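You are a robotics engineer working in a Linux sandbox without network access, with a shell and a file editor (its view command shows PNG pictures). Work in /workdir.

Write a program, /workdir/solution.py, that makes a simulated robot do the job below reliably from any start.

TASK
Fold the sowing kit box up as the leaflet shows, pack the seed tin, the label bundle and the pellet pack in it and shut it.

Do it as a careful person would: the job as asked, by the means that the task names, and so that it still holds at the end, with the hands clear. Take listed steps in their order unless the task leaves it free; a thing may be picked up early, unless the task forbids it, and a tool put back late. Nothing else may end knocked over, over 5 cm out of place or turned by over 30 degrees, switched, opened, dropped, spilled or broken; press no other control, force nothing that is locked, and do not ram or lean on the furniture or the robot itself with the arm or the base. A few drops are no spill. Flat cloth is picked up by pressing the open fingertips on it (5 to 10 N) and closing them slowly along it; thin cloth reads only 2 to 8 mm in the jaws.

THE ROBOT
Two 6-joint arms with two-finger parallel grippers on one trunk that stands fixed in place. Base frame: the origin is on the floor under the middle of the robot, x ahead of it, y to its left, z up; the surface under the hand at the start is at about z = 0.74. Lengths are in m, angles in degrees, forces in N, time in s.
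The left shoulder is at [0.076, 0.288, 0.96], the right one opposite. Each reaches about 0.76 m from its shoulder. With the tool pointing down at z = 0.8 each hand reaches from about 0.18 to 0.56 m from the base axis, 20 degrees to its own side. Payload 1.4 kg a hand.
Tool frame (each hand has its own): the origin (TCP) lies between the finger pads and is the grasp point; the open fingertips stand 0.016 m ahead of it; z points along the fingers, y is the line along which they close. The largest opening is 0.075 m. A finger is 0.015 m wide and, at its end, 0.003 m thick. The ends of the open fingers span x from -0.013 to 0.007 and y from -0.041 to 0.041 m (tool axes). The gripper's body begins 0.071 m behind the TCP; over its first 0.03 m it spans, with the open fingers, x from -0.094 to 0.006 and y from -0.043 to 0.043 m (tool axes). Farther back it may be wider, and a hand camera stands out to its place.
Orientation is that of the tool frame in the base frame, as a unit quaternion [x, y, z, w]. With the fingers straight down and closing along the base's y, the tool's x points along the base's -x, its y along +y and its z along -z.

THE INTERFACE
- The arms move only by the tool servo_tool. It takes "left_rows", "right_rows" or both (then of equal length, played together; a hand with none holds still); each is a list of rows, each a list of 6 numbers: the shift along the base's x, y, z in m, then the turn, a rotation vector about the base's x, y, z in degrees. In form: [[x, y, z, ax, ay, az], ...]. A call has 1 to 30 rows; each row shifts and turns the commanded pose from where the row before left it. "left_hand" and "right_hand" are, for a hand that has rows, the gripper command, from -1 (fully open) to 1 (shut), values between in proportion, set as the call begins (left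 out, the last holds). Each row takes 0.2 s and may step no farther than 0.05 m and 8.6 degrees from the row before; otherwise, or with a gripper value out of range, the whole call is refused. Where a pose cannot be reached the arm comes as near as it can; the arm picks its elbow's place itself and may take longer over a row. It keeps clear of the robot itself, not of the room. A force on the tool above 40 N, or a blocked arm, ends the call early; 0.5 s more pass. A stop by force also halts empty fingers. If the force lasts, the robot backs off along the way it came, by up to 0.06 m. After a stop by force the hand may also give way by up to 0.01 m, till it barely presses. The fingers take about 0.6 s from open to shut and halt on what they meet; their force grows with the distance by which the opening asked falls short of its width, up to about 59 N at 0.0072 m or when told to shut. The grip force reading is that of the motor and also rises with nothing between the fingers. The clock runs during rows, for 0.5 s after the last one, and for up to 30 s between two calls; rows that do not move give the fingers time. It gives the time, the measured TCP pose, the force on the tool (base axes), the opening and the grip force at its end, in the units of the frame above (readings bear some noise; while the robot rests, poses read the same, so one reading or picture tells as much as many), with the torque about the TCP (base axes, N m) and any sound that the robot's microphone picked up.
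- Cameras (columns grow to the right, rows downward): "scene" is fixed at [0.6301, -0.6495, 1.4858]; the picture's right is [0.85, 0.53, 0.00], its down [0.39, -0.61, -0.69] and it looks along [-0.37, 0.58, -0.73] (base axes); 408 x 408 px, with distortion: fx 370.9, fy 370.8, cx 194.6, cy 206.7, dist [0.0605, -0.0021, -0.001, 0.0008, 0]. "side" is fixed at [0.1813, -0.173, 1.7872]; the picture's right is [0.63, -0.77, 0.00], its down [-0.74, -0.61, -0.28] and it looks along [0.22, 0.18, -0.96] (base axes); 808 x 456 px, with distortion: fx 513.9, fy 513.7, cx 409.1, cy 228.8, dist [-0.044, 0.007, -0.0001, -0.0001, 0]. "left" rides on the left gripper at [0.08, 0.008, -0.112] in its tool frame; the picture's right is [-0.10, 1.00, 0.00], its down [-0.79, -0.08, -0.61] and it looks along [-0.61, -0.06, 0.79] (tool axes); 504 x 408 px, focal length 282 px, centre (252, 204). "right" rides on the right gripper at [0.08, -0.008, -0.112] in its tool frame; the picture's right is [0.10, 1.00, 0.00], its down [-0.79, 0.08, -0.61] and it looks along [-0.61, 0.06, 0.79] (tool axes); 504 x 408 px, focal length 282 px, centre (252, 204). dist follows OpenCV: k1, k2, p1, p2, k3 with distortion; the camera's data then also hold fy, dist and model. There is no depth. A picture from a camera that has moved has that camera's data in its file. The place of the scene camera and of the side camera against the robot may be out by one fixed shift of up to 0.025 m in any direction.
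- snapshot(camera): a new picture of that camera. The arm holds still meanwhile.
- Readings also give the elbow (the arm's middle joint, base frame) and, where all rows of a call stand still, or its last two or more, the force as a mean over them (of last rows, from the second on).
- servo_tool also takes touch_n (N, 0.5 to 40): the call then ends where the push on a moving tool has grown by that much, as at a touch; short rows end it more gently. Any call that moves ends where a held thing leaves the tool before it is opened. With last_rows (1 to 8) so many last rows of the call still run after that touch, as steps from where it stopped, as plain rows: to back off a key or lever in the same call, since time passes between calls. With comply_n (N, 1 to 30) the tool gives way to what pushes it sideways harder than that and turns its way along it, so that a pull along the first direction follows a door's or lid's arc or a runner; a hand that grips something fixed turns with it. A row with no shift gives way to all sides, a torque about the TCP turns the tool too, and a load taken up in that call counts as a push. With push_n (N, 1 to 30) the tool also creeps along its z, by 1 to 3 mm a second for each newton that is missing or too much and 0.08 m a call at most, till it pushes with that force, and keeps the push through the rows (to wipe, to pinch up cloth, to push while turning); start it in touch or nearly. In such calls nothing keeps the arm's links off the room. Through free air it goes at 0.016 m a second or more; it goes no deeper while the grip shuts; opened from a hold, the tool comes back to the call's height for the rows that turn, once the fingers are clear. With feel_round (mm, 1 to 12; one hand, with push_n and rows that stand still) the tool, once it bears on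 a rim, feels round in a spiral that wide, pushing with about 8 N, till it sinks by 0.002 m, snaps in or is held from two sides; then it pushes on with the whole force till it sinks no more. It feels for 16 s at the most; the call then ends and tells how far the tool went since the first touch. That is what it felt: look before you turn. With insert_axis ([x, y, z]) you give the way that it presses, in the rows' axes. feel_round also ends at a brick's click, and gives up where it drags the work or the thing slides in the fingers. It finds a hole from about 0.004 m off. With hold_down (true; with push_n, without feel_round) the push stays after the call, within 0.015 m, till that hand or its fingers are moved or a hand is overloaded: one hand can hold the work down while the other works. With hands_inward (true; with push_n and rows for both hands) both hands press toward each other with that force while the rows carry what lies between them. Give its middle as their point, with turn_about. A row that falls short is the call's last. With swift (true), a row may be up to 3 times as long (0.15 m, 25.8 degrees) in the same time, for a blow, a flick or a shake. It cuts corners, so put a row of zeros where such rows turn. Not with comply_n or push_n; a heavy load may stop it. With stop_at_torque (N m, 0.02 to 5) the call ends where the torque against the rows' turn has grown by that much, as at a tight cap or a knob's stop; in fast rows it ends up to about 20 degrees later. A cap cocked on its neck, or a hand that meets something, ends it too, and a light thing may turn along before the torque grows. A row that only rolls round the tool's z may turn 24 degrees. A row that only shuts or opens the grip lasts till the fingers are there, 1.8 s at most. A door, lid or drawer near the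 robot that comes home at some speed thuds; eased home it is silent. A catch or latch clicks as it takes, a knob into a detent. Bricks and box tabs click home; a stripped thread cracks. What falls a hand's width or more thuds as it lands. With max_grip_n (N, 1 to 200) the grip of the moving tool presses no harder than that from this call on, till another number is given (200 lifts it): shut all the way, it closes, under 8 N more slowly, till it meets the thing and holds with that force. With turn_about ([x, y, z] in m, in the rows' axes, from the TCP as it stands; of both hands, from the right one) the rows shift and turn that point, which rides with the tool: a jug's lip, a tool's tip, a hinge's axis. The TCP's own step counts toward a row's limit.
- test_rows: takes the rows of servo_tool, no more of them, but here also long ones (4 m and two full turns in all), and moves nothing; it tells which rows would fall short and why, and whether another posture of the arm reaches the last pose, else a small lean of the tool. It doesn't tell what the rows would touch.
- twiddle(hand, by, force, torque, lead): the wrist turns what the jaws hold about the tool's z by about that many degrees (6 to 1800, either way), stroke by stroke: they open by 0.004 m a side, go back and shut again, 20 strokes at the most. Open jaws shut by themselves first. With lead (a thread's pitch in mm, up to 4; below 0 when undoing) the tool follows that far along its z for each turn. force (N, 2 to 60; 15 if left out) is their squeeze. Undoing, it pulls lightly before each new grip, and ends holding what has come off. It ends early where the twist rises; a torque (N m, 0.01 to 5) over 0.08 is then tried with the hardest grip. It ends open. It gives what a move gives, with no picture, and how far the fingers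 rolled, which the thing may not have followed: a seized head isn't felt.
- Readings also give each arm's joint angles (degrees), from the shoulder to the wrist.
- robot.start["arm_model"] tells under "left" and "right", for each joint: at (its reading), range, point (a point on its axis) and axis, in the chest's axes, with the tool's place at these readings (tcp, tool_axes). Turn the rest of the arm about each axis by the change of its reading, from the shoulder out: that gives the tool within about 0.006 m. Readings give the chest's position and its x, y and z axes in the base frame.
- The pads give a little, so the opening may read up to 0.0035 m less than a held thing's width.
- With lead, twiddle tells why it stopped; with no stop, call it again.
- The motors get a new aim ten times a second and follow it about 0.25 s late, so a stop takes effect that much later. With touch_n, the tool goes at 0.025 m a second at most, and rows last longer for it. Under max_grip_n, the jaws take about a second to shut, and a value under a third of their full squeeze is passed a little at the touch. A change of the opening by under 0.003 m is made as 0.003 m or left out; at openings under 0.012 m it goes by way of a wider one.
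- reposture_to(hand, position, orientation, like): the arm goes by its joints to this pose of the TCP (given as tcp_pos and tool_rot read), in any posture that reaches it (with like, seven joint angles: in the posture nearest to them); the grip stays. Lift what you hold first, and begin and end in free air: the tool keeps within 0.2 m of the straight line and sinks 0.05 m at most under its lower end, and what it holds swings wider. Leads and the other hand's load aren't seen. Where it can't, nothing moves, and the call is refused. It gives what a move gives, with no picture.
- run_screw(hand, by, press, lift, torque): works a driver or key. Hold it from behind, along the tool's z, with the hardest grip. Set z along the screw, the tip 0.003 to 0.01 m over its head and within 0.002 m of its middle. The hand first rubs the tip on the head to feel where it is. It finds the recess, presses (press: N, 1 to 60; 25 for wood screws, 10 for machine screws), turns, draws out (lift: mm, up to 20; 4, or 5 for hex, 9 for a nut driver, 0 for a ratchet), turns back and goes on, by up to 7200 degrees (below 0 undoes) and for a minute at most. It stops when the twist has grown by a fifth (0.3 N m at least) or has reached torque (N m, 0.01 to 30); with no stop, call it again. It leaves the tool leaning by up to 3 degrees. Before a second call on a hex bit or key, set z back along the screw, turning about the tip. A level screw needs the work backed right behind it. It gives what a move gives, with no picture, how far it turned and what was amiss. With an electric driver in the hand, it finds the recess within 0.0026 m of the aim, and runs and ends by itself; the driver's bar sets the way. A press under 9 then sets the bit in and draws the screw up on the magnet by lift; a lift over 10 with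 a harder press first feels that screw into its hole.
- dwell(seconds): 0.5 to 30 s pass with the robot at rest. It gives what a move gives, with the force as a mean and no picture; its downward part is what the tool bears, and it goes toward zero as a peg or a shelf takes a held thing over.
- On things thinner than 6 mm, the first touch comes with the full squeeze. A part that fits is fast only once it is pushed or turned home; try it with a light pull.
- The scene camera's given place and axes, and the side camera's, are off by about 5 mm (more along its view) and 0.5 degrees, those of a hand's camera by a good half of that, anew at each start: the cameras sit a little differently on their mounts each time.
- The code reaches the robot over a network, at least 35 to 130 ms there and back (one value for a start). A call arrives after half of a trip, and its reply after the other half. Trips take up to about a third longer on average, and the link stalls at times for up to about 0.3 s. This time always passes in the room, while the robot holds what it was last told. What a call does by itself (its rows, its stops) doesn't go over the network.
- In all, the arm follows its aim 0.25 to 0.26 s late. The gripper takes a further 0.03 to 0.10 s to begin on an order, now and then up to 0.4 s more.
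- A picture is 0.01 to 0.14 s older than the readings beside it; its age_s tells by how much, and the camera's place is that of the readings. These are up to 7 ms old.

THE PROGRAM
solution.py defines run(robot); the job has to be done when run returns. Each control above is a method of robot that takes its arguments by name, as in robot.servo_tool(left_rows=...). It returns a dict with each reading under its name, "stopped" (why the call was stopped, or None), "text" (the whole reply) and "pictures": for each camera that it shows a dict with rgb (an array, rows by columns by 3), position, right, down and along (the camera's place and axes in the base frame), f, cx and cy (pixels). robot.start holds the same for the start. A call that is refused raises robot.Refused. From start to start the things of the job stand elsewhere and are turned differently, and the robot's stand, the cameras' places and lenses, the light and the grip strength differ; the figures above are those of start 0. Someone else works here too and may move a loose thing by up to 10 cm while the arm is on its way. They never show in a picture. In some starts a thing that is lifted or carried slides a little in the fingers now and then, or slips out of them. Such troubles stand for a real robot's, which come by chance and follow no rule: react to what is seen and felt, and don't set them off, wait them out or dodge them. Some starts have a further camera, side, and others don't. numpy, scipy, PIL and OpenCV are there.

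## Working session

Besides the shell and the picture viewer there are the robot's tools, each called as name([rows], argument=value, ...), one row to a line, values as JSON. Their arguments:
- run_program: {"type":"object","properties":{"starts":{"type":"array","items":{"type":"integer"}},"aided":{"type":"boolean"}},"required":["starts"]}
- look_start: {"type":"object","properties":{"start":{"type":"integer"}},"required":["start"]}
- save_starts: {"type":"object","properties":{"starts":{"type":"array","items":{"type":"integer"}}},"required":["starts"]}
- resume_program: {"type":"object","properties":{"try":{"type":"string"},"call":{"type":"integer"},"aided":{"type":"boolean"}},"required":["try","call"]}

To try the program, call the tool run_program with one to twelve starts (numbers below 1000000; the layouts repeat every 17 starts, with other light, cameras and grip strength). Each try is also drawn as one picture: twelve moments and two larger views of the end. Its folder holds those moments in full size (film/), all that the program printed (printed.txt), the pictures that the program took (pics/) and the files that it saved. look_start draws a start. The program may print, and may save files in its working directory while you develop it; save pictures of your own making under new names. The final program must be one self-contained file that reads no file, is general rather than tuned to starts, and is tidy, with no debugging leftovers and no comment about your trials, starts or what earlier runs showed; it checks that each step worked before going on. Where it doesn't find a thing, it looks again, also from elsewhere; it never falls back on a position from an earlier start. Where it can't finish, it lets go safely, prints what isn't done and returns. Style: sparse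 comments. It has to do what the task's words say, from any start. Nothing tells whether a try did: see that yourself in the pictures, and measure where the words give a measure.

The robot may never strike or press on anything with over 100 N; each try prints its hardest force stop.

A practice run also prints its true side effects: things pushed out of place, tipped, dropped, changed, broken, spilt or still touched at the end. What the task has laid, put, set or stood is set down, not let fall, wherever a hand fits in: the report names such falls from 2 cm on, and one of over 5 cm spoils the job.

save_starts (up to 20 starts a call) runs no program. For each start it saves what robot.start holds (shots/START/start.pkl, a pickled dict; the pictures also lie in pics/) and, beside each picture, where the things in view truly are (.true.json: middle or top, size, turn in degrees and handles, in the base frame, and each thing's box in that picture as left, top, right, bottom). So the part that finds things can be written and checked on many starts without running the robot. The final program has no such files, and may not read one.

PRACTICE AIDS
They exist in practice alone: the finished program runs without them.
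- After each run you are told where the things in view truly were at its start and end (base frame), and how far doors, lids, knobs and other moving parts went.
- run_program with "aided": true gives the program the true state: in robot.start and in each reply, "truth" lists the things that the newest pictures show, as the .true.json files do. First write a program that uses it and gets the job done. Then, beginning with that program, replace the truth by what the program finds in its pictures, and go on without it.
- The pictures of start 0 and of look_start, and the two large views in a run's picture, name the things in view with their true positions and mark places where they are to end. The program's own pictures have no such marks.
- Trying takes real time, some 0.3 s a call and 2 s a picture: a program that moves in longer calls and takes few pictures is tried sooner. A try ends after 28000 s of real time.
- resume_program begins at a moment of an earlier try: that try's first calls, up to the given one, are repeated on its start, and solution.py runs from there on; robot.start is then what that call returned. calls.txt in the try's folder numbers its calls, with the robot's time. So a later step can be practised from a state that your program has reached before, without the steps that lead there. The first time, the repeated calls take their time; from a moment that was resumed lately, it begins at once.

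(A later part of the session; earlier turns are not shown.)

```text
truly, parts that move: sowing kit box left side turns from 90 (shut) to 0 (open) degrees: -0 at the start, -0 to 160.8 on the way, 91.6 at the end; sowing kit box left back ear turns from 90 (shut) to 0 (open) degrees: 0 at the start, -72.5 to 162.8 on the way, 91.8 at the end; sowing kit box left front ear turns from 90 (shut) to 0 (open) degrees: -0 at the start, -72.1 to 158.3 on the way, 89.6 at the end; sowing kit box back wall turns from 90 (shut) to 0 (open) degrees: -0 at the start, -1.2 to 91.3 on the way, 87.6 at the end; sowing kit box front wall turns from 90 (shut) to 0 (open) degrees: -0 at the start, -1.4 to 90.9 on the way, 89.5 at the end; sowing kit box left lid wing turns from 90 (shut) to 0 (open) degrees: 0 at the start, 0 to 172 on the way, 103.3 at the end; sowing kit box wall top turns from 90 (shut) to 0 (open) degrees: -0 at the start, -0.5 to 97.6 on the way, 79.7 at the end; sowing kit box lid turns from 90 (shut) to 0 (open) degrees: 0 at the start, -0.3 to 93 on the way, 93 at the end

start 29: the program ran to its end; ended at 1093 s after 477 calls; force stops 0; side effects: none; picture: runs/085_start29/film.png
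truly, at the start (base frame, m): sowing kit box middle [0.374, 0.121, 0.741], turned 2.0 degrees; seed tin middle [0.378, -0.208, 0.75], turned -127.0 degrees; sowing kit box inside top [0.374, 0.122, 0.743], turned 2.0 degrees; label bundle middle [0.566, -0.202, 0.749], turned 37.0 degrees; pellet pack middle [0.691, -0.197, 0.75], turned 155.0 degrees; sowing kit box left front ear middle [0.272, 0.015, 0.741], turned to -0.0 degrees (shut 90.0, open 0.0); sowing kit box left side middle [0.269, 0.118, 0.741], turned to -0.0 degrees (shut 90.0, open 0.0); sowing kit box front wall middle [0.377, 0.02, 0.741], turned to -0.0 degrees (shut 90.0, open 0.0); sowing kit box wall top middle [0.378, -0.008, 0.741], turned to -0.0 degrees (shut 90.0, open 0.0); sowing kit box inner wall middle [0.379, -0.035, 0.741], turned to 0.0 degrees (shut 90.0, open 0.0); sowing kit box left back ear middle [0.266, 0.218, 0.741], turned to 0.0 degrees (shut 90.0, open 0.0); sowing kit box back wall middle [0.372, 0.221, 0.741], turned to -0.0 degrees (shut 90.0, open 0.0); sowing kit box right front ear middle [0.483, 0.021, 0.741], turned to -0.0 degrees (shut 90.0, open 0.0); sowing kit box right side middle [0.48, 0.123, 0.741], turned to -0.0 degrees (shut 90.0, open 0.0); sowing kit box left lid wing middle [0.274, 0.317, 0.741], turned to 0.0 degrees (shut 90.0, open 0.0); sowing kit box right back ear middle [0.477, 0.224, 0.741], turned to 0.0 degrees (shut 90.0, open 0.0)
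truly, at the end (base frame, m): sowing kit box middle [0.394, -0.079, 0.741], turned 5.0 degrees; seed tin middle [0.38, -0.339, 0.75], turned -108.0 degrees; sowing kit box inside top [0.394, -0.077, 0.743], turned 5.0 degrees; label bundle middle [0.492, -0.32, 0.749], turned 1.0 degrees; pellet pack middle [0.691, -0.197, 0.75], turned 155.0 degrees; sowing kit box left front ear middle [0.297, -0.189, 0.742], turned to 0.1 degrees (shut 90.0, open 0.0); sowing kit box left side middle [0.289, -0.087, 0.742], turned to 0.1 degrees (shut 90.0, open 0.0); sowing kit box left lid wing middle [0.283, 0.113, 0.743], turned to 3.2 degrees (shut 90.0, open 0.0); sowing kit box lid flap middle [0.371, 0.208, 0.743], turned to 4.6 degrees (shut 90.0, open 0.0); sowing kit box lid middle [0.378, 0.117, 0.742], turned to -0.1 degrees (shut 90.0, open 0.0); sowing kit box front wall middle [0.402, -0.179, 0.742], turned to 0.0 degrees (shut 90.0, open 0.0); sowing kit box left back ear middle [0.281, 0.013, 0.742], turned to 0.1 degrees (shut 90.0, open 0.0); sowing kit box wall top middle [0.404, -0.206, 0.742], turned to 0.3 degrees (shut 90.0, open 0.0); sowing kit box inner wall middle [0.406, -0.233, 0.742], turned to 0.1 degrees (shut 90.0, open 0.0); sowing kit box back wall middle [0.386, 0.022, 0.742], turned to 0.0 degrees (shut 90.0, open 0.0); sowing kit box right lid wing middle [0.473, 0.128, 0.742], turned to 0.4 degrees (shut 90.0, open 0.0)
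truly, parts that move: sowing kit box left front ear turns from 90 (shut) to 0 (open) degrees: -0 at the start, -0 to 0.1 on the way, 0.1 at the end; sowing kit box left side turns from 90 (shut) to 0 (open) degrees: -0 at the start, -0 to 0.3 on the way, 0.1 at the end; sowing kit box front wall turns from 90 (shut) to 0 (open) degrees: -0 at the start, -0.2 to -0 on the way, 0 at the end; sowing kit box wall top turns from 90 (shut) to 0 (open) degrees: -0 at the start, -0.2 to 0.3 on the way, 0.3 at the end; sowing kit box inner wall turns from 90 (shut) to 0 (open) degrees: 0 at the start, 0 to 0.4 on the way, 0.1 at the end; sowing kit box left back ear turns from 90 (shut) to 0 (open) degrees: 0 at the start, -0.2 to 0.2 on the way, 0.1 at the end; sowing kit box back wall turns from 90 (shut) to 0 (open) degrees: -0 at the start, -0.2 to 0.1 on the way, 0 at the end; sowing kit box right front ear turns from 90 (shut) to 0 (open) degrees: -0 at the start, -0 to 0.2 on the way, 0.2 at the end

start 30: the program ran to its end; ended at 1544 s after 849 calls; force stops 0; side effects: none; picture: runs/085_start30/film.png
truly, at the start (base frame, m): sowing kit box middle [0.459, 0.148, 0.741], turned 18.0 degrees; seed tin middle [0.531, -0.086, 0.75], turned 12.0 degrees; sowing kit box inside top [0.459, 0.15, 0.743], turned 18.0 degrees; label bundle middle [0.753, -0.137, 0.749], turned -131.0 degrees; pellet pack middle [0.559, -0.287, 0.75], turned -12.0 degrees; sowing kit box left side middle [0.359, 0.115, 0.741], turned to 0.0 degrees (shut 90.0, open 0.0); sowing kit box left back ear middle [0.327, 0.21, 0.741], turned to 0.0 degrees (shut 90.0, open 0.0); sowing kit box left front ear middle [0.391, 0.018, 0.741], turned to -0.0 degrees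 (shut 90.0, open 0.0); sowing kit box back wall middle [0.427, 0.244, 0.741], turned to -0.0 degrees (shut 90.0, open 0.0); sowing kit box front wall middle [0.491, 0.053, 0.741], turned to -0.0 degrees (shut 90.0, open 0.0); sowing kit box left lid wing middle [0.306, 0.307, 0.741], turned to 0.0 degrees (shut 90.0, open 0.0); sowing kit box wall top middle [0.5, 0.027, 0.741], turned to -0.0 degrees (shut 90.0, open 0.0); sowing kit box inner wall middle [0.508, 0.001, 0.741], turned to 0.0 degrees (shut 90.0, open 0.0); sowing kit box lid middle [0.397, 0.335, 0.741], turned to -0.0 degrees (shut 90.0, open 0.0); sowing kit box right side middle [0.559, 0.182, 0.741], turned to -0.0 degrees (shut 90.0, open 0.0); sowing kit box right back ear middle [0.528, 0.277, 0.741], turned to 0.0 degrees (shut 90.0, open 0.0)
truly, at the end (base frame, m): sowing kit box middle [0.42, -0.041, 0.741], turned 0.0 degrees; seed tin middle [0.383, -0.053, 0.753], turned 8.0 degrees; sowing kit box inside top [0.42, -0.039, 0.743], turned 0.0 degrees; label bundle middle [0.748, -0.139, 0.749], turned -130.0 degrees; pellet pack middle [0.559, -0.287, 0.75], turned -12.0 degrees; sowing kit box lid flap middle [0.421, 0.179, 0.886], turned to 55.4 degrees (shut 90.0, open 0.0); sowing kit box left lid wing middle [0.348, 0.118, 0.835], turned to 103.3 degrees (shut 90.0, open 0.0); sowing kit box lid middle [0.421, 0.127, 0.82], turned to -0.2 degrees (shut 90.0, open 0.0); sowing kit box wall top middle [0.419, -0.114, 0.79], turned to 80.3 degrees (shut 90.0, open 0.0); sowing kit box left front ear middle [0.367, -0.114, 0.765], turned to 89.6 degrees (shut 90.0, open 0.0); sowing kit box right lid wing middle [0.493, 0.117, 0.835], turned to 103.4 degrees (shut 90.0, open 0.0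); sowing kit box inner wall middle [0.419, -0.11, 0.767], turned to 98.7 degrees (shut 90.0, open 0.0); sowing kit box front wall middle [0.419, -0.117, 0.766], turned to 89.5 degrees (shut 90.0, open 0.0); sowing kit box left side middle [0.339, -0.04, 0.766], turned to 91.5 degrees (shut 90.0, open 0.0); sowing kit box right front ear middle [0.472, -0.114, 0.766], turned to 89.6 degrees (shut 90.0, open 0.0); sowing kit box left back ear middle [0.366, 0.031, 0.765], turned to 94.6 degrees (shut 90.0, open 0.0)
truly, parts that move: sowing kit box left side turns from 90 (shut) to 0 (open) degrees: 0 at the start, 0 to 161.2 on the way, 91.5 at the end; sowing kit box left back ear turns from 90 (shut) to 0 (open) degrees: 0 at the start, -74.3 to 158.1 on the way, 94.6 at the end; sowing kit box left front ear turns from 90 (shut) to 0 (open) degrees: -0 at the start, -73.9 to 158.5 on the way, 89.6 at the end; sowing kit box back wall turns from 90 (shut) to 0 (open) degrees: -0 at the start, -1.5 to 91.2 on the way, 40.9 at the end; sowing kit box front wall turns from 90 (shut) to 0 (open) degrees: -0 at the start, -2.2 to 91.2 on the way, 89.5 at the end; sowing kit box left lid wing turns from 90 (shut) to 0 (open) degrees: 0 at the start, 0 to 172 on the way, 103.3 at the end; sowing kit box wall top turns from 90 (shut) to 0 (open) degrees: -0 at the start, -1.3 to 97.6 on the way, 80.3 at the end; sowing kit box inner wall turns from 90 (shut) to 0 (open) degrees: 0 at the start, 0 to 106.4 on the way, 98.7 at the end

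start 31: the program ran to its end; ended at 1653 s after 874 calls; force stops 1, the hardest at 40 N; side effects: none; picture: runs/085_start31/film.png
truly, at the start (base frame, m): sowing kit box middle [0.335, 0.244, 0.741], turned 11.0 degrees; seed tin middle [0.469, 0.04, 0.75], turned 39.0 degrees; sowing kit box inside top [0.335, 0.245, 0.743], turned 11.0 degrees; label bundle middle [0.56, 0.085, 0.749], turned 89.0 degrees; pellet pack middle [0.301, -0.016, 0.75], turned 167.0 degrees; sowing kit box back wall middle [0.316, 0.342, 0.741], turned to -0.0 degrees (shut 90.0, open 0.0); sowing kit box left side middle [0.231, 0.223, 0.741], turned to -0.0 degrees (shut 90.0, open 0.0); sowing kit box left back ear middle [0.212, 0.322, 0.741], turned to 0.0 degrees (shut 90.0, open 0.0); sowing kit box front wall middle [0.355, 0.145, 0.741], turned to -0.0 degrees (shut 90.0, open 0.0); sowing kit box right side middle [0.439, 0.264, 0.741], turned to -0.0 degrees (shut 90.0, open 0.0); sowing kit box left front ear middle [0.251, 0.123, 0.741], turned to -0.0 degrees (shut 90.0, open 0.0); sowing kit box inner wall middle [0.365, 0.091, 0.741], turned to 0.0 degrees (shut 90.0, open 0.0); sowing kit box right back ear middle [0.419, 0.362, 0.741], turned to 0.0 degrees (shut 90.0, open 0.0); sowing kit box lid middle [0.297, 0.436, 0.741], turned to 0.0 degrees (shut 90.0, open 0.0); sowing kit box left lid wing middle [0.203, 0.421, 0.741], turned to 0.0 degrees (shut 90.0, open 0.0); sowing kit box wall top middle [0.36, 0.118, 0.741], turned to -0.0 degrees (shut 90.0, open 0.0)
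truly, at the end (base frame, m): sowing kit box middle [0.375, -0.056, 0.741], turned 1.0 degrees; seed tin middle [0.335, -0.065, 0.753], turned -51.0 degrees; sowing kit box inside top [0.375, -0.054, 0.743], turned 1.0 degrees; label bundle middle [0.378, -0.02, 0.752], turned 1.0 degrees; pellet pack middle [0.398, -0.069, 0.753], turned -89.0 degrees; sowing kit box wall top middle [0.376, -0.13, 0.79], turned to 79.4 degrees (shut 90.0, open 0.0); sowing kit box front wall middle [0.376, -0.133, 0.766], turned to 89.5 degrees (shut 90.0, open 0.0); sowing kit box left front ear middle [0.324, -0.13, 0.765], turned to 89.6 degrees (shut 90.0, open 0.0); sowing kit box inner wall middle [0.376, -0.126, 0.767], turned to 99.6 degrees (shut 90.0, open 0.0); sowing kit box right front ear middle [0.427, -0.129, 0.765], turned to 89.6 degrees (shut 90.0, open 0.0); sowing kit box lid flap middle [0.376, -0.121, 0.763], turned to 84.7 degrees (shut 90.0, open 0.0); sowing kit box lid middle [0.375, -0.049, 0.786], turned to 95.0 degrees (shut 90.0, open 0.0); sowing kit box left side middle [0.294, -0.057, 0.766], turned to 91.5 degrees (shut 90.0, open 0.0); sowing kit box left lid wing middle [0.302, -0.052, 0.768], turned to 103.1 degrees (shut 90.0, open 0.0); sowing kit box right side middle [0.456, -0.055, 0.766], turned to 91.5 degrees (shut 90.0, open 0.0); sowing kit box right lid wing middle [0.448, -0.051, 0.768], turned to 103.3 degrees (shut 90.0, open 0.0)
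truly, parts that move: sowing kit box back wall turns from 90 (shut) to 0 (open) degrees: -0 at the start, -0.7 to 90.9 on the way, 87.6 at the end; sowing kit box left side turns from 90 (shut) to 0 (open) degrees: -0 at the start, -0 to 161.5 on the way, 91.5 at the end; sowing kit box left back ear turns from 90 (shut) to 0 (open) degrees: 0 at the start, -75.2 to 161.3 on the way, 89.5 at the end; sowing kit box front wall turns from 90 (shut) to 0 (open) degrees: -0 at the start, -3.5 to 90.6 on the way, 89.5 at the end; sowing kit box right side turns from 90 (shut) to 0 (open) degrees: -0 at the start, -0 to 161.9 on the way, 91.5 at the end; sowing kit box left front ear turns from 90 (shut) to 0 (open) degrees: -0 at the start, -74.8 to 158.3 on the way, 89.6 at the end; sowing kit box inner wall turns from 90 (shut) to 0 (open) degrees: 0 at the start, 0 to 111.9 on the way, 99.6 at the end; sowing kit box right back ear turns from 90 (shut) to 0 (open) degrees: 0 at the start, -76.5 to 148.4 on the way, 89.5 at the end

start 32: the program ran to its end; ended at 732 s after 367 calls; force stops 0; side effects: none; picture: runs/085_start32/film.png
truly, at the start (base frame, m): sowing kit box middle [0.383, 0.103, 0.741], turned -13.0 degrees; seed tin middle [0.293, -0.179, 0.75], turned -11.0 degrees; sowing kit box inside top [0.383, 0.105, 0.743], turned -13.0 degrees; label bundle middle [0.535, -0.165, 0.749], turned -136.0 degrees; pellet pack middle [0.424, -0.254, 0.75], turned 29.0 degrees; sowing kit box left side middle [0.28, 0.128, 0.741], turned to -0.0 degrees (shut 90.0, open 0.0); sowing kit box left front ear middle [0.256, 0.028, 0.741], turned to -0.0 degrees (shut 90.0, open 0.0); sowing kit box front wall middle [0.359,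 0.005, 0.741], turned to -0.0 degrees (shut 90.0, open 0.0); sowing kit box left back ear middle [0.303, 0.225, 0.741], turned to 0.0 degrees (shut 90.0, open 0.0); sowing kit box wall top middle [0.353, -0.022, 0.741], turned to -0.0 degrees (shut 90.0, open 0.0); sowing kit box back wall middle [0.406, 0.201, 0.741], turned to -0.0 degrees (shut 90.0, open 0.0); sowing kit box inner wall middle [0.347, -0.048, 0.741], turned to 0.0 degrees (shut 90.0, open 0.0); sowing kit box right side middle [0.485, 0.079, 0.741], turned to -0.0 degrees (shut 90.0, open 0.0); sowing kit box right front ear middle [0.462, -0.021, 0.741], turned to -0.0 degrees (shut 90.0, open 0.0); sowing kit box right back ear middle [0.508, 0.176, 0.741], turned to 0.0 degrees (shut 90.0, open 0.0); sowing kit box left lid wing middle [0.336, 0.319, 0.741], turned to 0.0 degrees (shut 90.0, open 0.0)
truly, at the end (base frame, m): sowing kit box middle [0.394, -0.071, 0.742], turned 2.0 degrees; seed tin middle [0.341, -0.34, 0.75], turned -28.0 degrees; sowing kit box inside top [0.394, -0.069, 0.743], turned 2.0 degrees; label bundle middle [0.51, -0.319, 0.749], turned -180.0 degrees; pellet pack middle [0.439, -0.4, 0.75], turned 1.0 degrees; sowing kit box lid flap middle [0.385, 0.216, 0.742], turned to 0.2 degrees (shut 90.0, open 0.0); sowing kit box left lid wing middle [0.293, 0.125, 0.742], turned to 0.2 degrees (shut 90.0, open 0.0); sowing kit box lid middle [0.388, 0.125, 0.741], turned to 0.0 degrees (shut 90.0, open 0.0); sowing kit box left side middle [0.289, -0.074, 0.746], turned to 11.1 degrees (shut 90.0, open 0.0); sowing kit box left front ear middle [0.292, -0.177, 0.746], turned to -0.1 degrees (shut 90.0, open 0.0); sowing kit box left back ear middle [0.286, 0.026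, 0.746], turned to -0.6 degrees (shut 90.0, open 0.0); sowing kit box right lid wing middle [0.483, 0.131, 0.742], turned to 0.3 degrees (shut 90.0, open 0.0); sowing kit box front wall middle [0.397, -0.172, 0.741], turned to -0.0 degrees (shut 90.0, open 0.0); sowing kit box back wall middle [0.391, 0.03, 0.741], turned to -0.0 degrees (shut 90.0, open 0.0); sowing kit box wall top middle [0.398, -0.199, 0.742], turned to 0.2 degrees (shut 90.0, open 0.0); sowing kit box inner wall middle [0.399, -0.226, 0.742], turned to 0.2 degrees (shut 90.0, open 0.0)
truly, parts that move: sowing kit box left side turns from 90 (shut) to 0 (open) degrees: -0 at the start, -1.6 to 38.6 on the way, 11.1 at the end; sowing kit box left front ear turns from 90 (shut) to 0 (open) degrees: -0 at the start, -0.1 to -0 on the way, -0.1 at the end; sowing kit box front wall turns from 90 (shut) to 0 (open) degrees: -0 at the start, -0 to 1 on the way, -0 at the end; sowing kit box left back ear turns from 90 (shut) to 0 (open) degrees: 0 at the start, -2 to 0.4 on the way, -0.6 at the end; sowing kit box wall top turns from 90 (shut) to 0 (open) degrees: -0 at the start, -0.2 to 0.2 on the way, 0.2 at the end; sowing kit box back wall turns from 90 (shut) to 0 (open) degrees: -0 at the start, -3.3 to -0 on the way, -0 at the end; sowing kit box inner wall turns from 90 (shut) to 0 (open) degrees: 0 at the start, 0 to 0.3 on the way, 0.2 at the end; sowing kit box right side turns from 90 (shut) to 0 (open) degrees: -0 at the start, -0 to 0.1 on the way, 0.1 at the end

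start 33: the program ran to its end; ended at 1763 s after 994 calls; force stops 0; side effects: none; picture: runs/085_start33/film.png
truly, at the start (base frame, m): sowing kit box middle [0.342, 0.128, 0.741], turned 167.0 degrees; seed tin middle [0.546, -0.12, 0.75], turned -90.0 degrees; sowing kit box inside top [0.342, 0.126, 0.743], turned 167.0 degrees; label bundle middle [0.344, -0.275, 0.749], turned 112.0 degrees; pellet pack middle [0.564, -0.232, 0.75], turned 14.0 degrees; sowing kit box right side middle [0.239, 0.152, 0.741], turned to -0.0 degrees (shut 90.0, open 0.0); sowing kit box lid flap middle [0.277, -0.152, 0.741], turned to 0.0 degrees (shut 90.0, open 0.0); sowing kit box back wall middle [0.319, 0.03, 0.741], turned to -0.0 degrees (shut 90.0, open 0.0); sowing kit box front wall middle [0.365, 0.226, 0.741], turned to -0.0 degrees (shut 90.0, open 0.0); sowing kit box right back ear middle [0.217, 0.054, 0.741], turned to 0.0 degrees (shut 90.0, open 0.0); sowing kit box right front ear middle [0.263, 0.252, 0.741], turned to -0.0 degrees (shut 90.0, open 0.0); sowing kit box wall top middle [0.371, 0.253, 0.741], turned to -0.0 degrees (shut 90.0, open 0.0); sowing kit box left lid wing middle [0.39, -0.088, 0.741], turned to 0.0 degrees (shut 90.0, open 0.0); sowing kit box left side middle [0.445, 0.104, 0.741], turned to -0.0 degrees (shut 90.0, open 0.0); sowing kit box lid middle [0.298, -0.063, 0.741], turned to 0.0 degrees (shut 90.0, open 0.0); sowing kit box inner wall middle [0.377, 0.279, 0.741], turned to 0.0 degrees (shut 90.0, open 0.0)
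truly, at the end (base frame, m): sowing kit box middle [0.39, 0.061, 0.741], turned -179.0 degrees; seed tin middle [0.423, 0.068, 0.753], turned -102.0 degrees; sowing kit box inside top [0.39, 0.059, 0.743], turned -179.0 degrees; label bundle middle [0.358, -0.099, 0.749], turned 179.0 degrees; pellet pack middle [0.359, 0.075, 0.753], turned 91.0 degrees; sowing kit box lid flap middle [0.391, -0.026, 0.925], turned to 75.6 degrees (shut 90.0, open 0.0); sowing kit box right lid wing middle [0.318, -0.029, 0.852], turned to 102.5 degrees (shut 90.0, open 0.0); sowing kit box lid middle [0.392, -0.046, 0.849], turned to 42.4 degrees (shut 90.0, open 0.0); sowing kit box left lid wing middle [0.464, -0.027, 0.852], turned to 103.0 degrees (shut 90.0, open 0.0); sowing kit box wall top middle [0.389, 0.135, 0.79], turned to 79.5 degrees (shut 90.0, open 0.0); sowing kit box right front ear middle [0.337, 0.134, 0.765], turned to 89.6 degrees (shut 90.0, open 0.0); sowing kit box right back ear middle [0.337, -0.011, 0.765], turned to 93.9 degrees (shut 90.0, open 0.0); sowing kit box right side middle [0.309, 0.06, 0.766], turned to 91.4 degrees (shut 90.0, open 0.0); sowing kit box back wall middle [0.391, -0.031, 0.76], turned to 48.6 degrees (shut 90.0, open 0.0); sowing kit box inner wall middle [0.389, 0.131, 0.767], turned to 99.5 degrees (shut 90.0, open 0.0); sowing kit box front wall middle [0.389, 0.138, 0.766], turned to 89.5 degrees (shut 90.0, open 0.0)
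truly, parts that move: sowing kit box right side turns from 90 (shut) to 0 (open) degrees: -0 at the start, -0 to 162.2 on the way, 91.4 at the end; sowing kit box lid flap turns from 90 (shut) to 0 (open) degrees: 0 at the start, 0 to 144.2 on the way, 75.6 at the end; sowing kit box back wall turns from 90 (shut) to 0 (open) degrees: -0 at the start, -0.6 to 91.5 on the way, 48.6 at the end; sowing kit box front wall turns from 90 (shut) to 0 (open) degrees: -0 at the start, -2.1 to 90.6 on the way, 89.5 at the end; sowing kit box right back ear turns from 90 (shut) to 0 (open) degrees: 0 at the start, -77.7 to 162.6 on the way, 93.9 at the end; sowing kit box right front ear turns from 90 (shut) to 0 (open) degrees: -0 at the start, -77.3 to 161.7 on the way, 89.6 at the end; sowing kit box wall top turns from 90 (shut) to 0 (open) degrees: -0 at the start, -0.5 to 98.2 on the way, 79.5 at the end; sowing kit box left lid wing turns from 90 (shut) to 0 (open) degrees: 0 at the start, 0 to 172 on the way, 103 at the end

start 18: the program ran to its end; ended at 399 s after 192 calls; force stops 0; side effects: none; picture: runs/085_start18/film.png
truly, at the start (base frame, m): sowing kit box middle [0.385, 0.115, 0.741], turned 43.0 degrees; seed tin middle [0.519, -0.279, 0.75], turned 110.0 degrees; sowing kit box inside top [0.384, 0.116, 0.743], turned 43.0 degrees; label bundle middle [0.606, -0.052, 0.749], turned 156.0 degrees; pellet pack middle [0.474, -0.129, 0.75], turned -116.0 degrees; sowing kit box back wall middle [0.317, 0.189, 0.741], turned to -0.0 degrees (shut 90.0, open 0.0); sowing kit box left back ear middle [0.24, 0.117, 0.741], turned to 0.0 degrees (shut 90.0, open 0.0); sowing kit box left side middle [0.308, 0.043, 0.741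], turned to 0.0 degrees (shut 90.0, open 0.0); sowing kit box lid middle [0.252, 0.259, 0.741], turned to -0.0 degrees (shut 90.0, open 0.0); sowing kit box left lid wing middle [0.18, 0.196, 0.741], turned to 0.0 degrees (shut 90.0, open 0.0); sowing kit box left front ear middle [0.378, -0.032, 0.741], turned to -0.0 degrees (shut 90.0, open 0.0); sowing kit box right back ear middle [0.394, 0.26, 0.741], turned to 0.0 degrees (shut 90.0, open 0.0); sowing kit box right side middle [0.463, 0.187, 0.741], turned to -0.0 degrees (shut 90.0, open 0.0); sowing kit box front wall middle [0.454, 0.041, 0.741], turned to -0.0 degrees (shut 90.0, open 0.0); sowing kit box right lid wing middle [0.32, 0.326, 0.741], turned to 0.0 degrees (shut 90.0, open 0.0); sowing kit box wall top middle [0.473, 0.021, 0.741], turned to -0.0 degrees (shut 90.0, open 0.0)
truly, at the end (base frame, m): sowing kit box middle [0.386, -0.038, 0.742], turned 0.0 degrees; seed tin middle [0.519, -0.279, 0.75], turned 110.0 degrees; sowing kit box inside top [0.386, -0.036, 0.743], turned 0.0 degrees; label bundle middle [0.606, -0.052, 0.749], turned 156.0 degrees; pellet pack middle [0.415, -0.299, 0.75], turned -90.0 degrees; sowing kit box left lid wing middle [0.29, 0.161, 0.742], turned to 0.4 degrees (shut 90.0, open 0.0); sowing kit box left front ear middle [0.282, -0.141, 0.742], turned to 0.2 degrees (shut 90.0, open 0.0); sowing kit box lid middle [0.385, 0.158, 0.741], turned to 0.0 degrees (shut 90.0, open 0.0); sowing kit box front wall middle [0.387, -0.139, 0.742], turned to 0.0 degrees (shut 90.0, open 0.0); sowing kit box left side middle [0.281, -0.039, 0.742], turned to 0.0 degrees (shut 90.0, open 0.0); sowing kit box wall top middle [0.387, -0.166, 0.742], turned to -0.1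 degrees (shut 90.0, open 0.0); sowing kit box left back ear middle [0.28, 0.061, 0.742], turned to 0.4 degrees (shut 90.0, open 0.0); sowing kit box inner wall middle [0.387, -0.193, 0.741], turned to 0.1 degrees (shut 90.0, open 0.0); sowing kit box lid flap middle [0.384, 0.249, 0.742], turned to 0.2 degrees (shut 90.0, open 0.0); sowing kit box back wall middle [0.386, 0.063, 0.742], turned to -0.1 degrees (shut 90.0, open 0.0); sowing kit box right lid wing middle [0.48, 0.162, 0.742], turned to 0.2 degrees (shut 90.0, open 0.0)
truly, parts that move: sowing kit box back wall turns from 90 (shut) to 0 (open) degrees: -0 at the start, -0.1 to 0.1 on the way, -0.1 at the end; sowing kit box left back ear turns from 90 (shut) to 0 (open) degrees: 0 at the start, 0 to 0.4 on the way, 0.4 at the end; sowing kit box left side turns from 90 (shut) to 0 (open) degrees: 0 at the start, 0 to 0 on the way, 0 at the end; sowing kit box lid turns from 90 (shut) to 0 (open) degrees: -0 at the start, -0.1 to 0.1 on the way, 0 at the end; sowing kit box left lid wing turns from 90 (shut) to 0 (open) degrees: 0 at the start, 0 to 0.4 on the way, 0.4 at the end; sowing kit box left front ear turns from 90 (shut) to 0 (open) degrees: -0 at the start, -0 to 0.2 on the way, 0.2 at the end; sowing kit box right back ear turns from 90 (shut) to 0 (open) degrees: 0 at the start, 0 to 0.1 on the way, 0.1 at the end; sowing kit box right side turns from 90 (shut) to 0 (open) degrees: -0 at the start, -0 to 0.1 on the way, 0.1 at the end

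start 20: the program ran to its end; ended at 1487 s after 703 calls; force stops 0; side effects: none; picture: runs/085_start20/film.png
truly, at the start (base frame, m): sowing kit box middle [0.325, 0.219, 0.741], turned -14.0 degrees; seed tin middle [0.45, -0.058, 0.75], turned 179.0 degrees; sowing kit box inside top [0.325, 0.221, 0.743], turned -14.0 degrees; label bundle middle [0.359, -0.134, 0.749], turned -114.0 degrees; pellet pack middle [0.453, -0.212, 0.75], turned 128.0 degrees; sowing kit box front wall middle [0.301, 0.121, 0.741], turned to -0.0 degrees (shut 90.0, open 0.0); sowing kit box wall top middle [0.294, 0.095, 0.741], turned to -0.0 degrees (shut 90.0, open 0.0); sowing kit box inner wall middle [0.288, 0.068, 0.741], turned to 0.0 degrees (shut 90.0, open 0.0); sowing kit box right front ear middle [0.403, 0.094, 0.741], turned to -0.0 degrees (shut 90.0, open 0.0); sowing kit box left front ear middle [0.198, 0.145, 0.741], turned to -0.0 degrees (shut 90.0, open 0.0); sowing kit box right side middle [0.427, 0.194, 0.741], turned to -0.0 degrees (shut 90.0, open 0.0); sowing kit box left side middle [0.222, 0.244, 0.741], turned to -0.0 degrees (shut 90.0, open 0.0); sowing kit box back wall middle [0.348, 0.317, 0.741], turned to -0.0 degrees (shut 90.0, open 0.0); sowing kit box right back ear middle [0.451, 0.291, 0.741], turned to 0.0 degrees (shut 90.0, open 0.0); sowing kit box left back ear middle [0.246, 0.341, 0.741], turned to 0.0 degrees (shut 90.0, open 0.0); sowing kit box lid middle [0.371, 0.41, 0.741], turned to 0.0 degrees (shut 90.0, open 0.0)
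truly, at the end (base frame, m): sowing kit box middle [0.4, -0.074, 0.741], turned 6.0 degrees; seed tin middle [0.429, -0.338, 0.75], turned 171.0 degrees; sowing kit box inside top [0.4, -0.072, 0.743], turned 6.0 degrees; label bundle middle [0.319, -0.318, 0.749], turned 179.0 degrees; pellet pack middle [0.536, -0.339, 0.75], turned 89.0 degrees; sowing kit box left front ear middle [0.306, -0.187, 0.742], turned to 0.1 degrees (shut 90.0, open 0.0); sowing kit box left side middle [0.295, -0.085, 0.742], turned to 0.1 degrees (shut 90.0, open 0.0); sowing kit box left lid wing middle [0.284, 0.114, 0.742], turned to 0.3 degrees (shut 90.0, open 0.0); sowing kit box lid flap middle [0.369, 0.211, 0.748], turned to 19.6 degrees (shut 90.0, open 0.0); sowing kit box front wall middle [0.411, -0.174, 0.742], turned to 0.0 degrees (shut 90.0, open 0.0); sowing kit box lid middle [0.379, 0.122, 0.742], turned to -0.1 degrees (shut 90.0, open 0.0); sowing kit box wall top middle [0.414, -0.201, 0.742], turned to 0.4 degrees (shut 90.0, open 0.0); sowing kit box inner wall middle [0.417, -0.228, 0.742], turned to 0.0 degrees (shut 90.0, open 0.0); sowing kit box left back ear middle [0.284, 0.014, 0.742], turned to 0.4 degrees (shut 90.0, open 0.0); sowing kit box back wall middle [0.389, 0.027, 0.742], turned to 0.0 degrees (shut 90.0, open 0.0); sowing kit box right lid wing middle [0.473, 0.135, 0.742], turned to 0.1 degrees (shut 90.0, open 0.0)
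truly, parts that move: sowing kit box front wall turns from 90 (shut) to 0 (open) degrees: -0 at the start, -0.1 to 0.1 on the way, 0 at the end; sowing kit box wall top turns from 90 (shut) to 0 (open) degrees: -0 at the start, -0.2 to 0.5 on the way, 0.4 at the end; sowing kit box inner wall turns from 90 (shut) to 0 (open) degrees: 0 at the start, 0 to 0.2 on the way, 0 at the end; sowing kit box right front ear turns from 90 (shut) to 0 (open) degrees: -0 at the start, -0 to 0.2 on the way, 0.1 at the end; sowing kit box left front ear turns from 90 (shut) to 0 (open) degrees: -0 at the start, -0 to 0.1 on the way, 0.1 at the end; sowing kit box right side turns from 90 (shut) to 0 (open) degrees: -0 at the start, -0 to 0.2 on the way, 0.2 at the end; sowing kit box left side turns from 90 (shut) to 0 (open) degrees: -0 at the start, -0 to 0.1 on the way, 0.1 at the end; sowing kit box back wall turns from 90 (shut) to 0 (open) degrees: -0 at the start, -0.1 to 0.1 on the way, 0 at the end

start 26: the program ran to its end; ended at 502 s after 254 calls; force stops 0; side effects: none; picture: runs/085_start26/film.png
truly, at the start (base frame, m): sowing kit box middle [0.43, 0.21, 0.742], turned -15.0 degrees; seed tin middle [0.527, -0.131, 0.75], turned -91.0 degrees; sowing kit box inside top [0.43, 0.211, 0.743], turned -15.0 degrees; label bundle middle [0.298, -0.073, 0.749], turned 77.0 degrees; pellet pack middle [0.44, -0.049, 0.75], turned 77.0 degrees; sowing kit box left front ear middle [0.302, 0.137, 0.742], turned to 0.0 degrees (shut 90.0, open 0.0); sowing kit box left side middle [0.327, 0.236, 0.742], turned to -0.0 degrees (shut 90.0, open 0.0); sowing kit box front wall middle [0.404, 0.112, 0.741], turned to 0.0 degrees (shut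 90.0, open 0.0); sowing kit box wall top middle [0.398, 0.086, 0.741], turned to 0.0 degrees (shut 90.0, open 0.0); sowing kit box inner wall middle [0.391, 0.06, 0.741], turned to 0.0 degrees (shut 90.0, open 0.0); sowing kit box left back ear middle [0.353, 0.333, 0.742], turned to 0.0 degrees (shut 90.0, open 0.0); sowing kit box right front ear middle [0.506, 0.084, 0.742], turned to -0.0 degrees (shut 90.0, open 0.0); sowing kit box back wall middle [0.455, 0.307, 0.742], turned to -0.0 degrees (shut 90.0, open 0.0); sowing kit box right side middle [0.532, 0.183, 0.742], turned to -0.0 degrees (shut 90.0, open 0.0); sowing kit box right back ear middle [0.557, 0.28, 0.742], turned to 0.0 degrees (shut 90.0, open 0.0); sowing kit box left lid wing middle [0.388, 0.427, 0.741], turned to 0.0 degrees (shut 90.0, open 0.0)
truly, at the end (base frame, m): sowing kit box middle [0.375, -0.039, 0.741], turned -1.0 degrees; seed tin middle [0.456, -0.298, 0.75], turned -69.0 degrees; sowing kit box inside top [0.375, -0.037, 0.743], turned -1.0 degrees; label bundle middle [0.335, -0.279, 0.749], turned 0.0 degrees; pellet pack middle [0.555, -0.318, 0.75], turned 90.0 degrees; sowing kit box left back ear middle [0.271, 0.063, 0.742], turned to 0.4 degrees (shut 90.0, open 0.0); sowing kit box left front ear middle [0.268, -0.14, 0.742], turned to 0.3 degrees (shut 90.0, open 0.0); sowing kit box left lid wing middle [0.283, 0.162, 0.742], turned to 0.3 degrees (shut 90.0, open 0.0); sowing kit box inner wall middle [0.372, -0.194, 0.742], turned to 0.1 degrees (shut 90.0, open 0.0); sowing kit box wall top middle [0.373, -0.167, 0.742], turned to -0.1 degrees (shut 90.0, open 0.0); sowing kit box front wall middle [0.373, -0.14, 0.742], turned to 0.0 degrees (shut 90.0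, open 0.0); sowing kit box lid middle [0.378, 0.157, 0.741], turned to -0.0 degrees (shut 90.0, open 0.0); sowing kit box back wall middle [0.377, 0.062, 0.741], turned to 0.0 degrees (shut 90.0, open 0.0); sowing kit box left side middle [0.269, -0.037, 0.741], turned to -0.0 degrees (shut 90.0, open 0.0); sowing kit box lid flap middle [0.38, 0.248, 0.742], turned to 0.4 degrees (shut 90.0, open 0.0); sowing kit box right lid wing middle [0.473, 0.158, 0.742], turned to 0.4 degrees (shut 90.0, open 0.0)
truly, parts that move: sowing kit box left front ear turns from 90 (shut) to 0 (open) degrees: 0 at the start, 0 to 0.3 on the way, 0.3 at the end; sowing kit box left side turns from 90 (shut) to 0 (open) degrees: -0 at the start, -0 to -0 on the way, -0 at the end; sowing kit box front wall turns from 90 (shut) to 0 (open) degrees: 0 at the start, 0 to 0.2 on the way, 0 at the end; sowing kit box wall top turns from 90 (shut) to 0 (open) degrees: 0 at the start, -0.1 to 0 on the way, -0.1 at the end; sowing kit box inner wall turns from 90 (shut) to 0 (open) degrees: 0 at the start, 0 to 0.2 on the way, 0.1 at the end; sowing kit box left back ear turns from 90 (shut) to 0 (open) degrees: 0 at the start, 0 to 0.4 on the way, 0.4 at the end; sowing kit box right front ear turns from 90 (shut) to 0 (open) degrees: -0 at the start, -0 to 0.1 on the way, 0.1 at the end; sowing kit box back wall turns from 90 (shut) to 0 (open) degrees: -0 at the start, -0.2 to 0.1 on the way, 0 at the end

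start 28: the program ran to its end; ended at 1733 s after 965 calls; force stops 0; side effects: none; picture: runs/085_start28/film.png
truly, at the start (base frame, m): sowing kit box middle [0.496, 0.133, 0.741], turned 13.0 degrees; seed tin middle [0.539, -0.292, 0.75], turned -161.0 degrees; sowing kit box inside top [0.496, 0.135, 0.743], turned 13.0 degrees; label bundle middle [0.597, -0.148, 0.749], turned 162.0 degrees; pellet pack middle [0.469, -0.144, 0.75], turned -174.0 degrees; sowing kit box left side middle [0.394, 0.109, 0.741], turned to -0.0 degrees (shut 90.0, open 0.0); sowing kit box left front ear middle [0.417, 0.01, 0.741], turned to -0.0 degrees (shut 90.0, open 0.0); sowing kit box left back ear middle [0.371, 0.207, 0.741], turned to 0.0 degrees (shut 90.0, open 0.0); sowing kit box inner wall middle [0.532, -0.018, 0.741], turned to 0.0 degrees (shut 90.0, open 0.0); sowing kit box wall top middle [0.526, 0.009, 0.741], turned to -0.0 degrees (shut 90.0, open 0.0); sowing kit box front wall middle [0.519, 0.035, 0.741], turned to -0.0 degrees (shut 90.0, open 0.0); sowing kit box left lid wing middle [0.358, 0.306, 0.741], turned to 0.0 degrees (shut 90.0, open 0.0); sowing kit box back wall middle [0.474, 0.232, 0.741], turned to -0.0 degrees (shut 90.0, open 0.0); sowing kit box lid middle [0.452, 0.325, 0.741], turned to 0.0 degrees (shut 90.0, open 0.0); sowing kit box right side middle [0.599, 0.157, 0.741], turned to -0.0 degrees (shut 90.0, open 0.0); sowing kit box right front ear middle [0.622, 0.058, 0.741], turned to -0.0 degrees (shut 90.0, open 0.0)
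truly, at the end (base frame, m): sowing kit box middle [0.415, -0.048, 0.741], turned 0.0 degrees; seed tin middle [0.376, -0.062, 0.753], turned 174.0 degrees; sowing kit box inside top [0.415, -0.046, 0.743], turned 0.0 degrees; label bundle middle [0.412, -0.015, 0.752], turned -180.0 degrees; pellet pack middle [0.439, -0.062, 0.753], turned -90.0 degrees; sowing kit box wall top middle [0.414, -0.122, 0.79], turned to 79.8 degrees (shut 90.0, open 0.0); sowing kit box left front ear middle [0.362, -0.121, 0.765], turned to 89.6 degrees (shut 90.0, open 0.0); sowing kit box front wall middle [0.414, -0.125, 0.766], turned to 89.5 degrees (shut 90.0, open 0.0); sowing kit box inner wall middle [0.414, -0.118, 0.767], turned to 99.2 degrees (shut 90.0, open 0.0); sowing kit box lid flap middle [0.414, -0.113, 0.769], turned to 86.9 degrees (shut 90.0, open 0.0); sowing kit box right front ear middle [0.467, -0.122, 0.766], turned to 89.6 degrees (shut 90.0, open 0.0); sowing kit box lid middle [0.415, -0.041, 0.789], turned to 92.8 degrees (shut 90.0, open 0.0); sowing kit box left lid wing middle [0.342, -0.044, 0.771], turned to 103.1 degrees (shut 90.0, open 0.0); sowing kit box left side middle [0.333, -0.048, 0.766], turned to 90.6 degrees (shut 90.0, open 0.0); sowing kit box right lid wing middle [0.488, -0.044, 0.771], turned to 102.7 degrees (shut 90.0, open 0.0); sowing kit box back wall middle [0.415, 0.03, 0.766], turned to 87.5 degrees (shut 90.0, open 0.0)
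truly, parts that move: sowing kit box left side turns from 90 (shut) to 0 (open) degrees: -0 at the start, -0 to 161.7 on the way, 90.6 at the end; sowing kit box left front ear turns from 90 (shut) to 0 (open) degrees: -0 at the start, -75.2 to 124.8 on the way, 89.6 at the end; sowing kit box left back ear turns from 90 (shut) to 0 (open) degrees: 0 at the start, -75.6 to 159.1 on the way, 90.4 at the end; sowing kit box inner wall turns from 90 (shut) to 0 (open) degrees: 0 at the start, 0 to 110.5 on the way, 99.2 at the end; sowing kit box wall top turns from 90 (shut) to 0 (open) degrees: -0 at the start, -0.4 to 97.6 on the way, 79.8 at the end; sowing kit box front wall turns from 90 (shut) to 0 (open) degrees: -0 at the start, -0.8 to 91.2 on the way, 89.5 at the end; sowing kit box left lid wing turns from 90 (shut) to 0 (open) degrees: 0 at the start, 0 to 172 on the way, 103.1 at the end; sowing kit box back wall turns from 90 (shut) to 0 (open) degrees: -0 at the start, -1 to 90.7 on the way, 87.5 at the end
```

```bash
cd /workdir; for s in 24 25 27 29 30 31 32 33 18 20 26 28; do W=120 ./sx 085_start$s | cut -c1-700; done; for s in 18 26 32; do echo == $s; awk '/STEP lift the left side 1/{g=1} /STEP lift the left side 3/{g=0} g' runs/085_start$s/out.txt | cut -c1-140 | head -32; done
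```

```text
=== 085_start24
lift left side 2@174; lift inner wall 2@299; lift inner wall 3@318; lift inner wall 4@337; lift inner wall 5@355; <STOPPED> 
=== 085_start25
put pellet pack aside 2@108; <TROUBLE pellet pack has moved> <TROUBLE stopped in row 2 (right hand): arm was blocked (arm near t> lift right side 2@231; <REACH no way to reach right side> <   surprise left side 64 100 1790> lift right side 3@252; fold right side up 2@297; fold right side up 3@324; <   surprise left side 101 72 1689> fold left side up 2@370; fold left side up 3@389; fold right side up 4@409; fold right side up 5@430; <STOPPED> 
=== 085_start27
push right side upright 2@437; <DONE> 
=== 085_start29
<   surprise left side 64 4 359> lift left side 2@172; fold left side up 2@206; fold left side up 3@225; fold right side up 2@267; fold right side up 3@290; <   surprise left side 79 56 576> fold left side up 4@331; <   surprise inner wall 89 36 3782> <   surprise right side 74 0 1409> <   surprise right back ear -29 20 412> lift right side 2@367; <TROUBLE stopped in row 2 (right hand): arm was blocked (arm near t> <   surprise right back ear 24 0 411> lift right side 3@390; <REACH no way to reach right side> lift right side 4@407; fold right side up 4@424; fold right side up 5@451; <   surprise left front ear 25 4 624> <STOPPED> 
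=== 085_start30
lift inner wall 2@235; lift inner wall 3@253; lift inner wall 4@271; <REACH no way to carry label bundle to box> pack label bundle 2@811; pack label bundle 3@820; pack label bundle 4@830; pack label bundle 5@839; <STOPPED> 
=== 085_start31
<TROUBLE stopped in row 3 (right hand): force on tool passed it> lift inner wall 2@277; <DONE> 
=== 085_start32
lift right side 2@187; <REACH no way to reach right side> <   surprise left side 81 96 1157> lift right side 3@206; fold right side up 2@266; fold right side up 3@292; fold right side up 4@318; fold right side up 5@342; <STOPPED> 
=== 085_start33
<   surprise left side 93 56 -31> <   surprise left lid wing 102 124 474> <TROUBLE front wall is not in jaws> <   surprise back wall 38 24 5106> <   surprise left side 47 92 1661> <   surprise left back ear 97 -60 -3> <   surprise left lid wing 146 104 1744> <   surprise left back ear -49 96 708> fold back wall up 2@833; <   surprise back wall 38 44 3755> pack label bundle 2@948; pack label bundle 3@957; pack label bundle 4@967; <REACH no way to carry label bundle to box> pack label bundle 5@984; <STOPPED> 
=== 085_start18
lift left side 2@116; <REACH no way to reach left side> lift left side 3@133; lift left side 4@151; <TROUBLE stopped in row 2 (left hand): arm was blocked (arm near th> lift left side 5@173; <REACH no way to reach left side> <STOPPED> 
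=== 085_start20
<TROUBLE seed tin is not in jaws> put seed tin aside 2@38; fold left side up 2@229; fold left side up 3@247; fold right side up 2@291; <   surprise left side 78 40 681> fold left side up 4@330; <   surprise left side 75 88 391> <   surprise right side 86 28 7206> <   surprise right back ear -31 8 788> lift right side 2@371; lift right side 3@388; fold right side up 3@424; fold right side up 4@447; <   surprise left side 85 36 562> fold left side up 5@488; <REACH no way to reach left front ear with both hands> <   surprise inner wall 101 40 1811> turn left front ear in 2@545; <   surprise inner wall 39 4 1919> lift inner wall 2@574; turn left front ear in 3@591; <REACH no way to reach left fr
=== 085_start26
lift left side 2@183; lift left side 3@200; <REACH no way to reach left side> lift left side 4@218; lift left side 5@236; <STOPPED> 
=== 085_start28
push right side upright 2@460; shut lid 2@920; <DONE> 
== 18
STEP lift the left side 1
lift left side left -1 -7 42 [-78.5 30.0 3.0]
#99 R[-18 -344 249] w0 f[-0 -0 1] 
#100 L[-114 24 64] w64 f[-1 0 -2] 
#101 L[-113 22 12] w64 f[1 -1 -1] 
#102 L[-113 23 11] w64 f[0 -0 -1] 
#103 L[-115 25 3] w64 f[-1 1 -4] 
#104 L[-118 24 1] w64 f[-2 2 -19] 
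  askew 1.1
#105 L[-119 24 1] w64 f[-2 0 -19] 
  askew 0.9
#106 L[-119 24 1] w64 f[-3 -0 -20] 
  askew 0.3
#107 L[-115 25 1] w46 f[-0 1 -18]  box 378 -42 0.1
  closed 46.4 4 asked 43.8
#108 L[-115 24 1] w35 f[-0 1 -21]  box 374 -42 0.0
  shut 34.6 10 askew -0.2
#109 L[-119 24 1] w27 f[0 -0 -20] 
  rolled 26.9 9
#110 L[-119 24 3] w31 f[-1 0 -7]  box 376 -42 0.0
#111 L[-120 20 7] w63 f[-3 -0 -3] 
#112 L[-117 22 77] w64 f[0 0 1] 
#113 L[-123 139 218] w0 f[-0 0 0] 
#115 R[-123 -147 220] w0 f[-0 -0 0] 
LOOK #116 t260 cpu1.2 box 374 -44 0.1 err -1.9 -1.9 0.1 LS=-0(+4)
STEP lift the left side 2
REACH no way to reach the left side
shift 71.1 [11 4 -0] left [-1 249 3] [-0.00 -0.00 1.00] right [-1 -156 3] [-0.00 -0.00 1.00]
#117 L[-10 423 243] w0 f[-1 -1 -1] 
#118 R[-10 -344 250] w0 f[2 -1 0] 
#119 L[-9 248 76] w0 f[-1 -1 0] 
#120 L[-9 249 13] w0 f[0 1 -1] 
== 26
STEP lift the left side 1
lift left side right 1 7 42 [-78.5 0.0 3.0]
#168 R[-112 5 60] w64 f[-1 -0 1] 
#169 R[-111 5 10] w64 f[0 -2 -0] 
#170 R[-114 2 3] w64 f[0 -1 -4] 
#171 R[-117 2 1] w63 f[-2 -1 -20] 
  askew 0.9
#172 R[-117 2 1] w63 f[-3 -0 -21] 
  askew 0.8
#173 R[-117 2 2] w63 f[-3 -1 -20] 
  askew 0.0
#174 R[-113 3 1] w45 f[0 0 -19]  box 378 -48 0.0
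  closed 44.6 2 asked 43.8
#175 R[-114 3 1] w36 f[-1 0 -18]  box 376 -48 -0.1
  shut 35.5 8 askew -0.6
#176 R[-116 2 1] w31 f[-0 1 -20]  box 376 -48 -0.2
  rolled 31.0 11
#177 R[-116 3 2] w35 f[-1 0 -7]  box 379 -48 0.0
#178 R[-113 7 6] w63 f[-3 1 -4] 
#179 R[-110 5 75] w64 f[1 -1 1] 
#180 R[-127 -144 215] w0 f[0 -0 1] 
#182 L[-125 139 219] w0 f[1 -0 -0] 
LOOK #183 t370 cpu1.4 box 379 -49 -0.2 err -0.2 -1.1 -0.2 
STEP lift the left side 2
lift left side right 1 0 42 [-78.5 -30.0 3.0]
#184 L[-12 435 249] w0 f[0 0 0] 
#185 R[-112 -30 62] w64 f[0 -1 0] 
#186 R[-112 -30 11] w64 f[-1 -0 0] 
#187 R[-114 -31 2] w64 f[2 1 -3] 
#188 R[-115 -31 1] w64 f[-2 0 -21] 
  askew 0.9
#189 R[-115 -31 1] w63 f[-4 -1 -19] 
== 32
STEP lift the left side 1
lift left side left -1 0 55 [-78.5 0.0 3.0]
#153 R[7 -306 240] w0 f[-0 -0 -0] 
#154 L[112 130 63] w64 f[5 -2 0]  box 373 -71 -3.9
#155 L[112 128 11] w64 f[2 -1 -0] 
#156 L[113 128 9] w64 f[1 -1 0] 
#157 L[112 129 5] w64 f[2 -1 -3] 
#158 L[111 131 3] w64 f[0 -0 -20] 
  askew 0.4
#159 L[103 131 3] w46 f[-2 0 -20]  box 375 -71 -3.9
  closed 45.6 0 asked 43.8
#160 L[100 132 3] w39 f[-1 0 -20] 
  shut 38.6 10 askew -0.2
#161 L[100 131 3] w39 f[-1 -1 -20] 
  rolled 38.6 10
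#162 L[102 130 5] w42 f[0 -0 -6] 
#163 L[113 132 5] w63 f[2 0 -2]  box 372 -73 -3.9
#164 L[106 132 68] w63 f[-0 0 0] 
#165 L[4 220 221] w0 f[-1 -1 -0] 
#167 R[49 4 226] w0 f[-1 1 0] 
LOOK #168 t325 cpu1.3 box 384 58 179.1 err 11.8 131.1 -177.0 LS=0(+81) bundle[-10 -1]0
STEP lift the right side 1
lift right side right 1 7 42 [78.5 30.0 3.0]
#169 L[-40 458 251] w0 f[-0 -0 0] 
#170 R[-111 103 66] w64 f[0 -0 -0] 
#171 R[-109 105 15] w64 f[0 1 0] 
#172 R[-109 103 12] w64 f[-0 -0 0] 
#173 R[-109 102 11] w64 f[1 0 -0] 
#174 R[-107 102 11] w64 f[1 -1 0] 
#175 R[-110 98 -1] w63 f[1 1 -3] 
#176 R[-113 99 -3] w63 f[-3 -1 -15]  box 372 -73 -3.8
  askew 0.9
```

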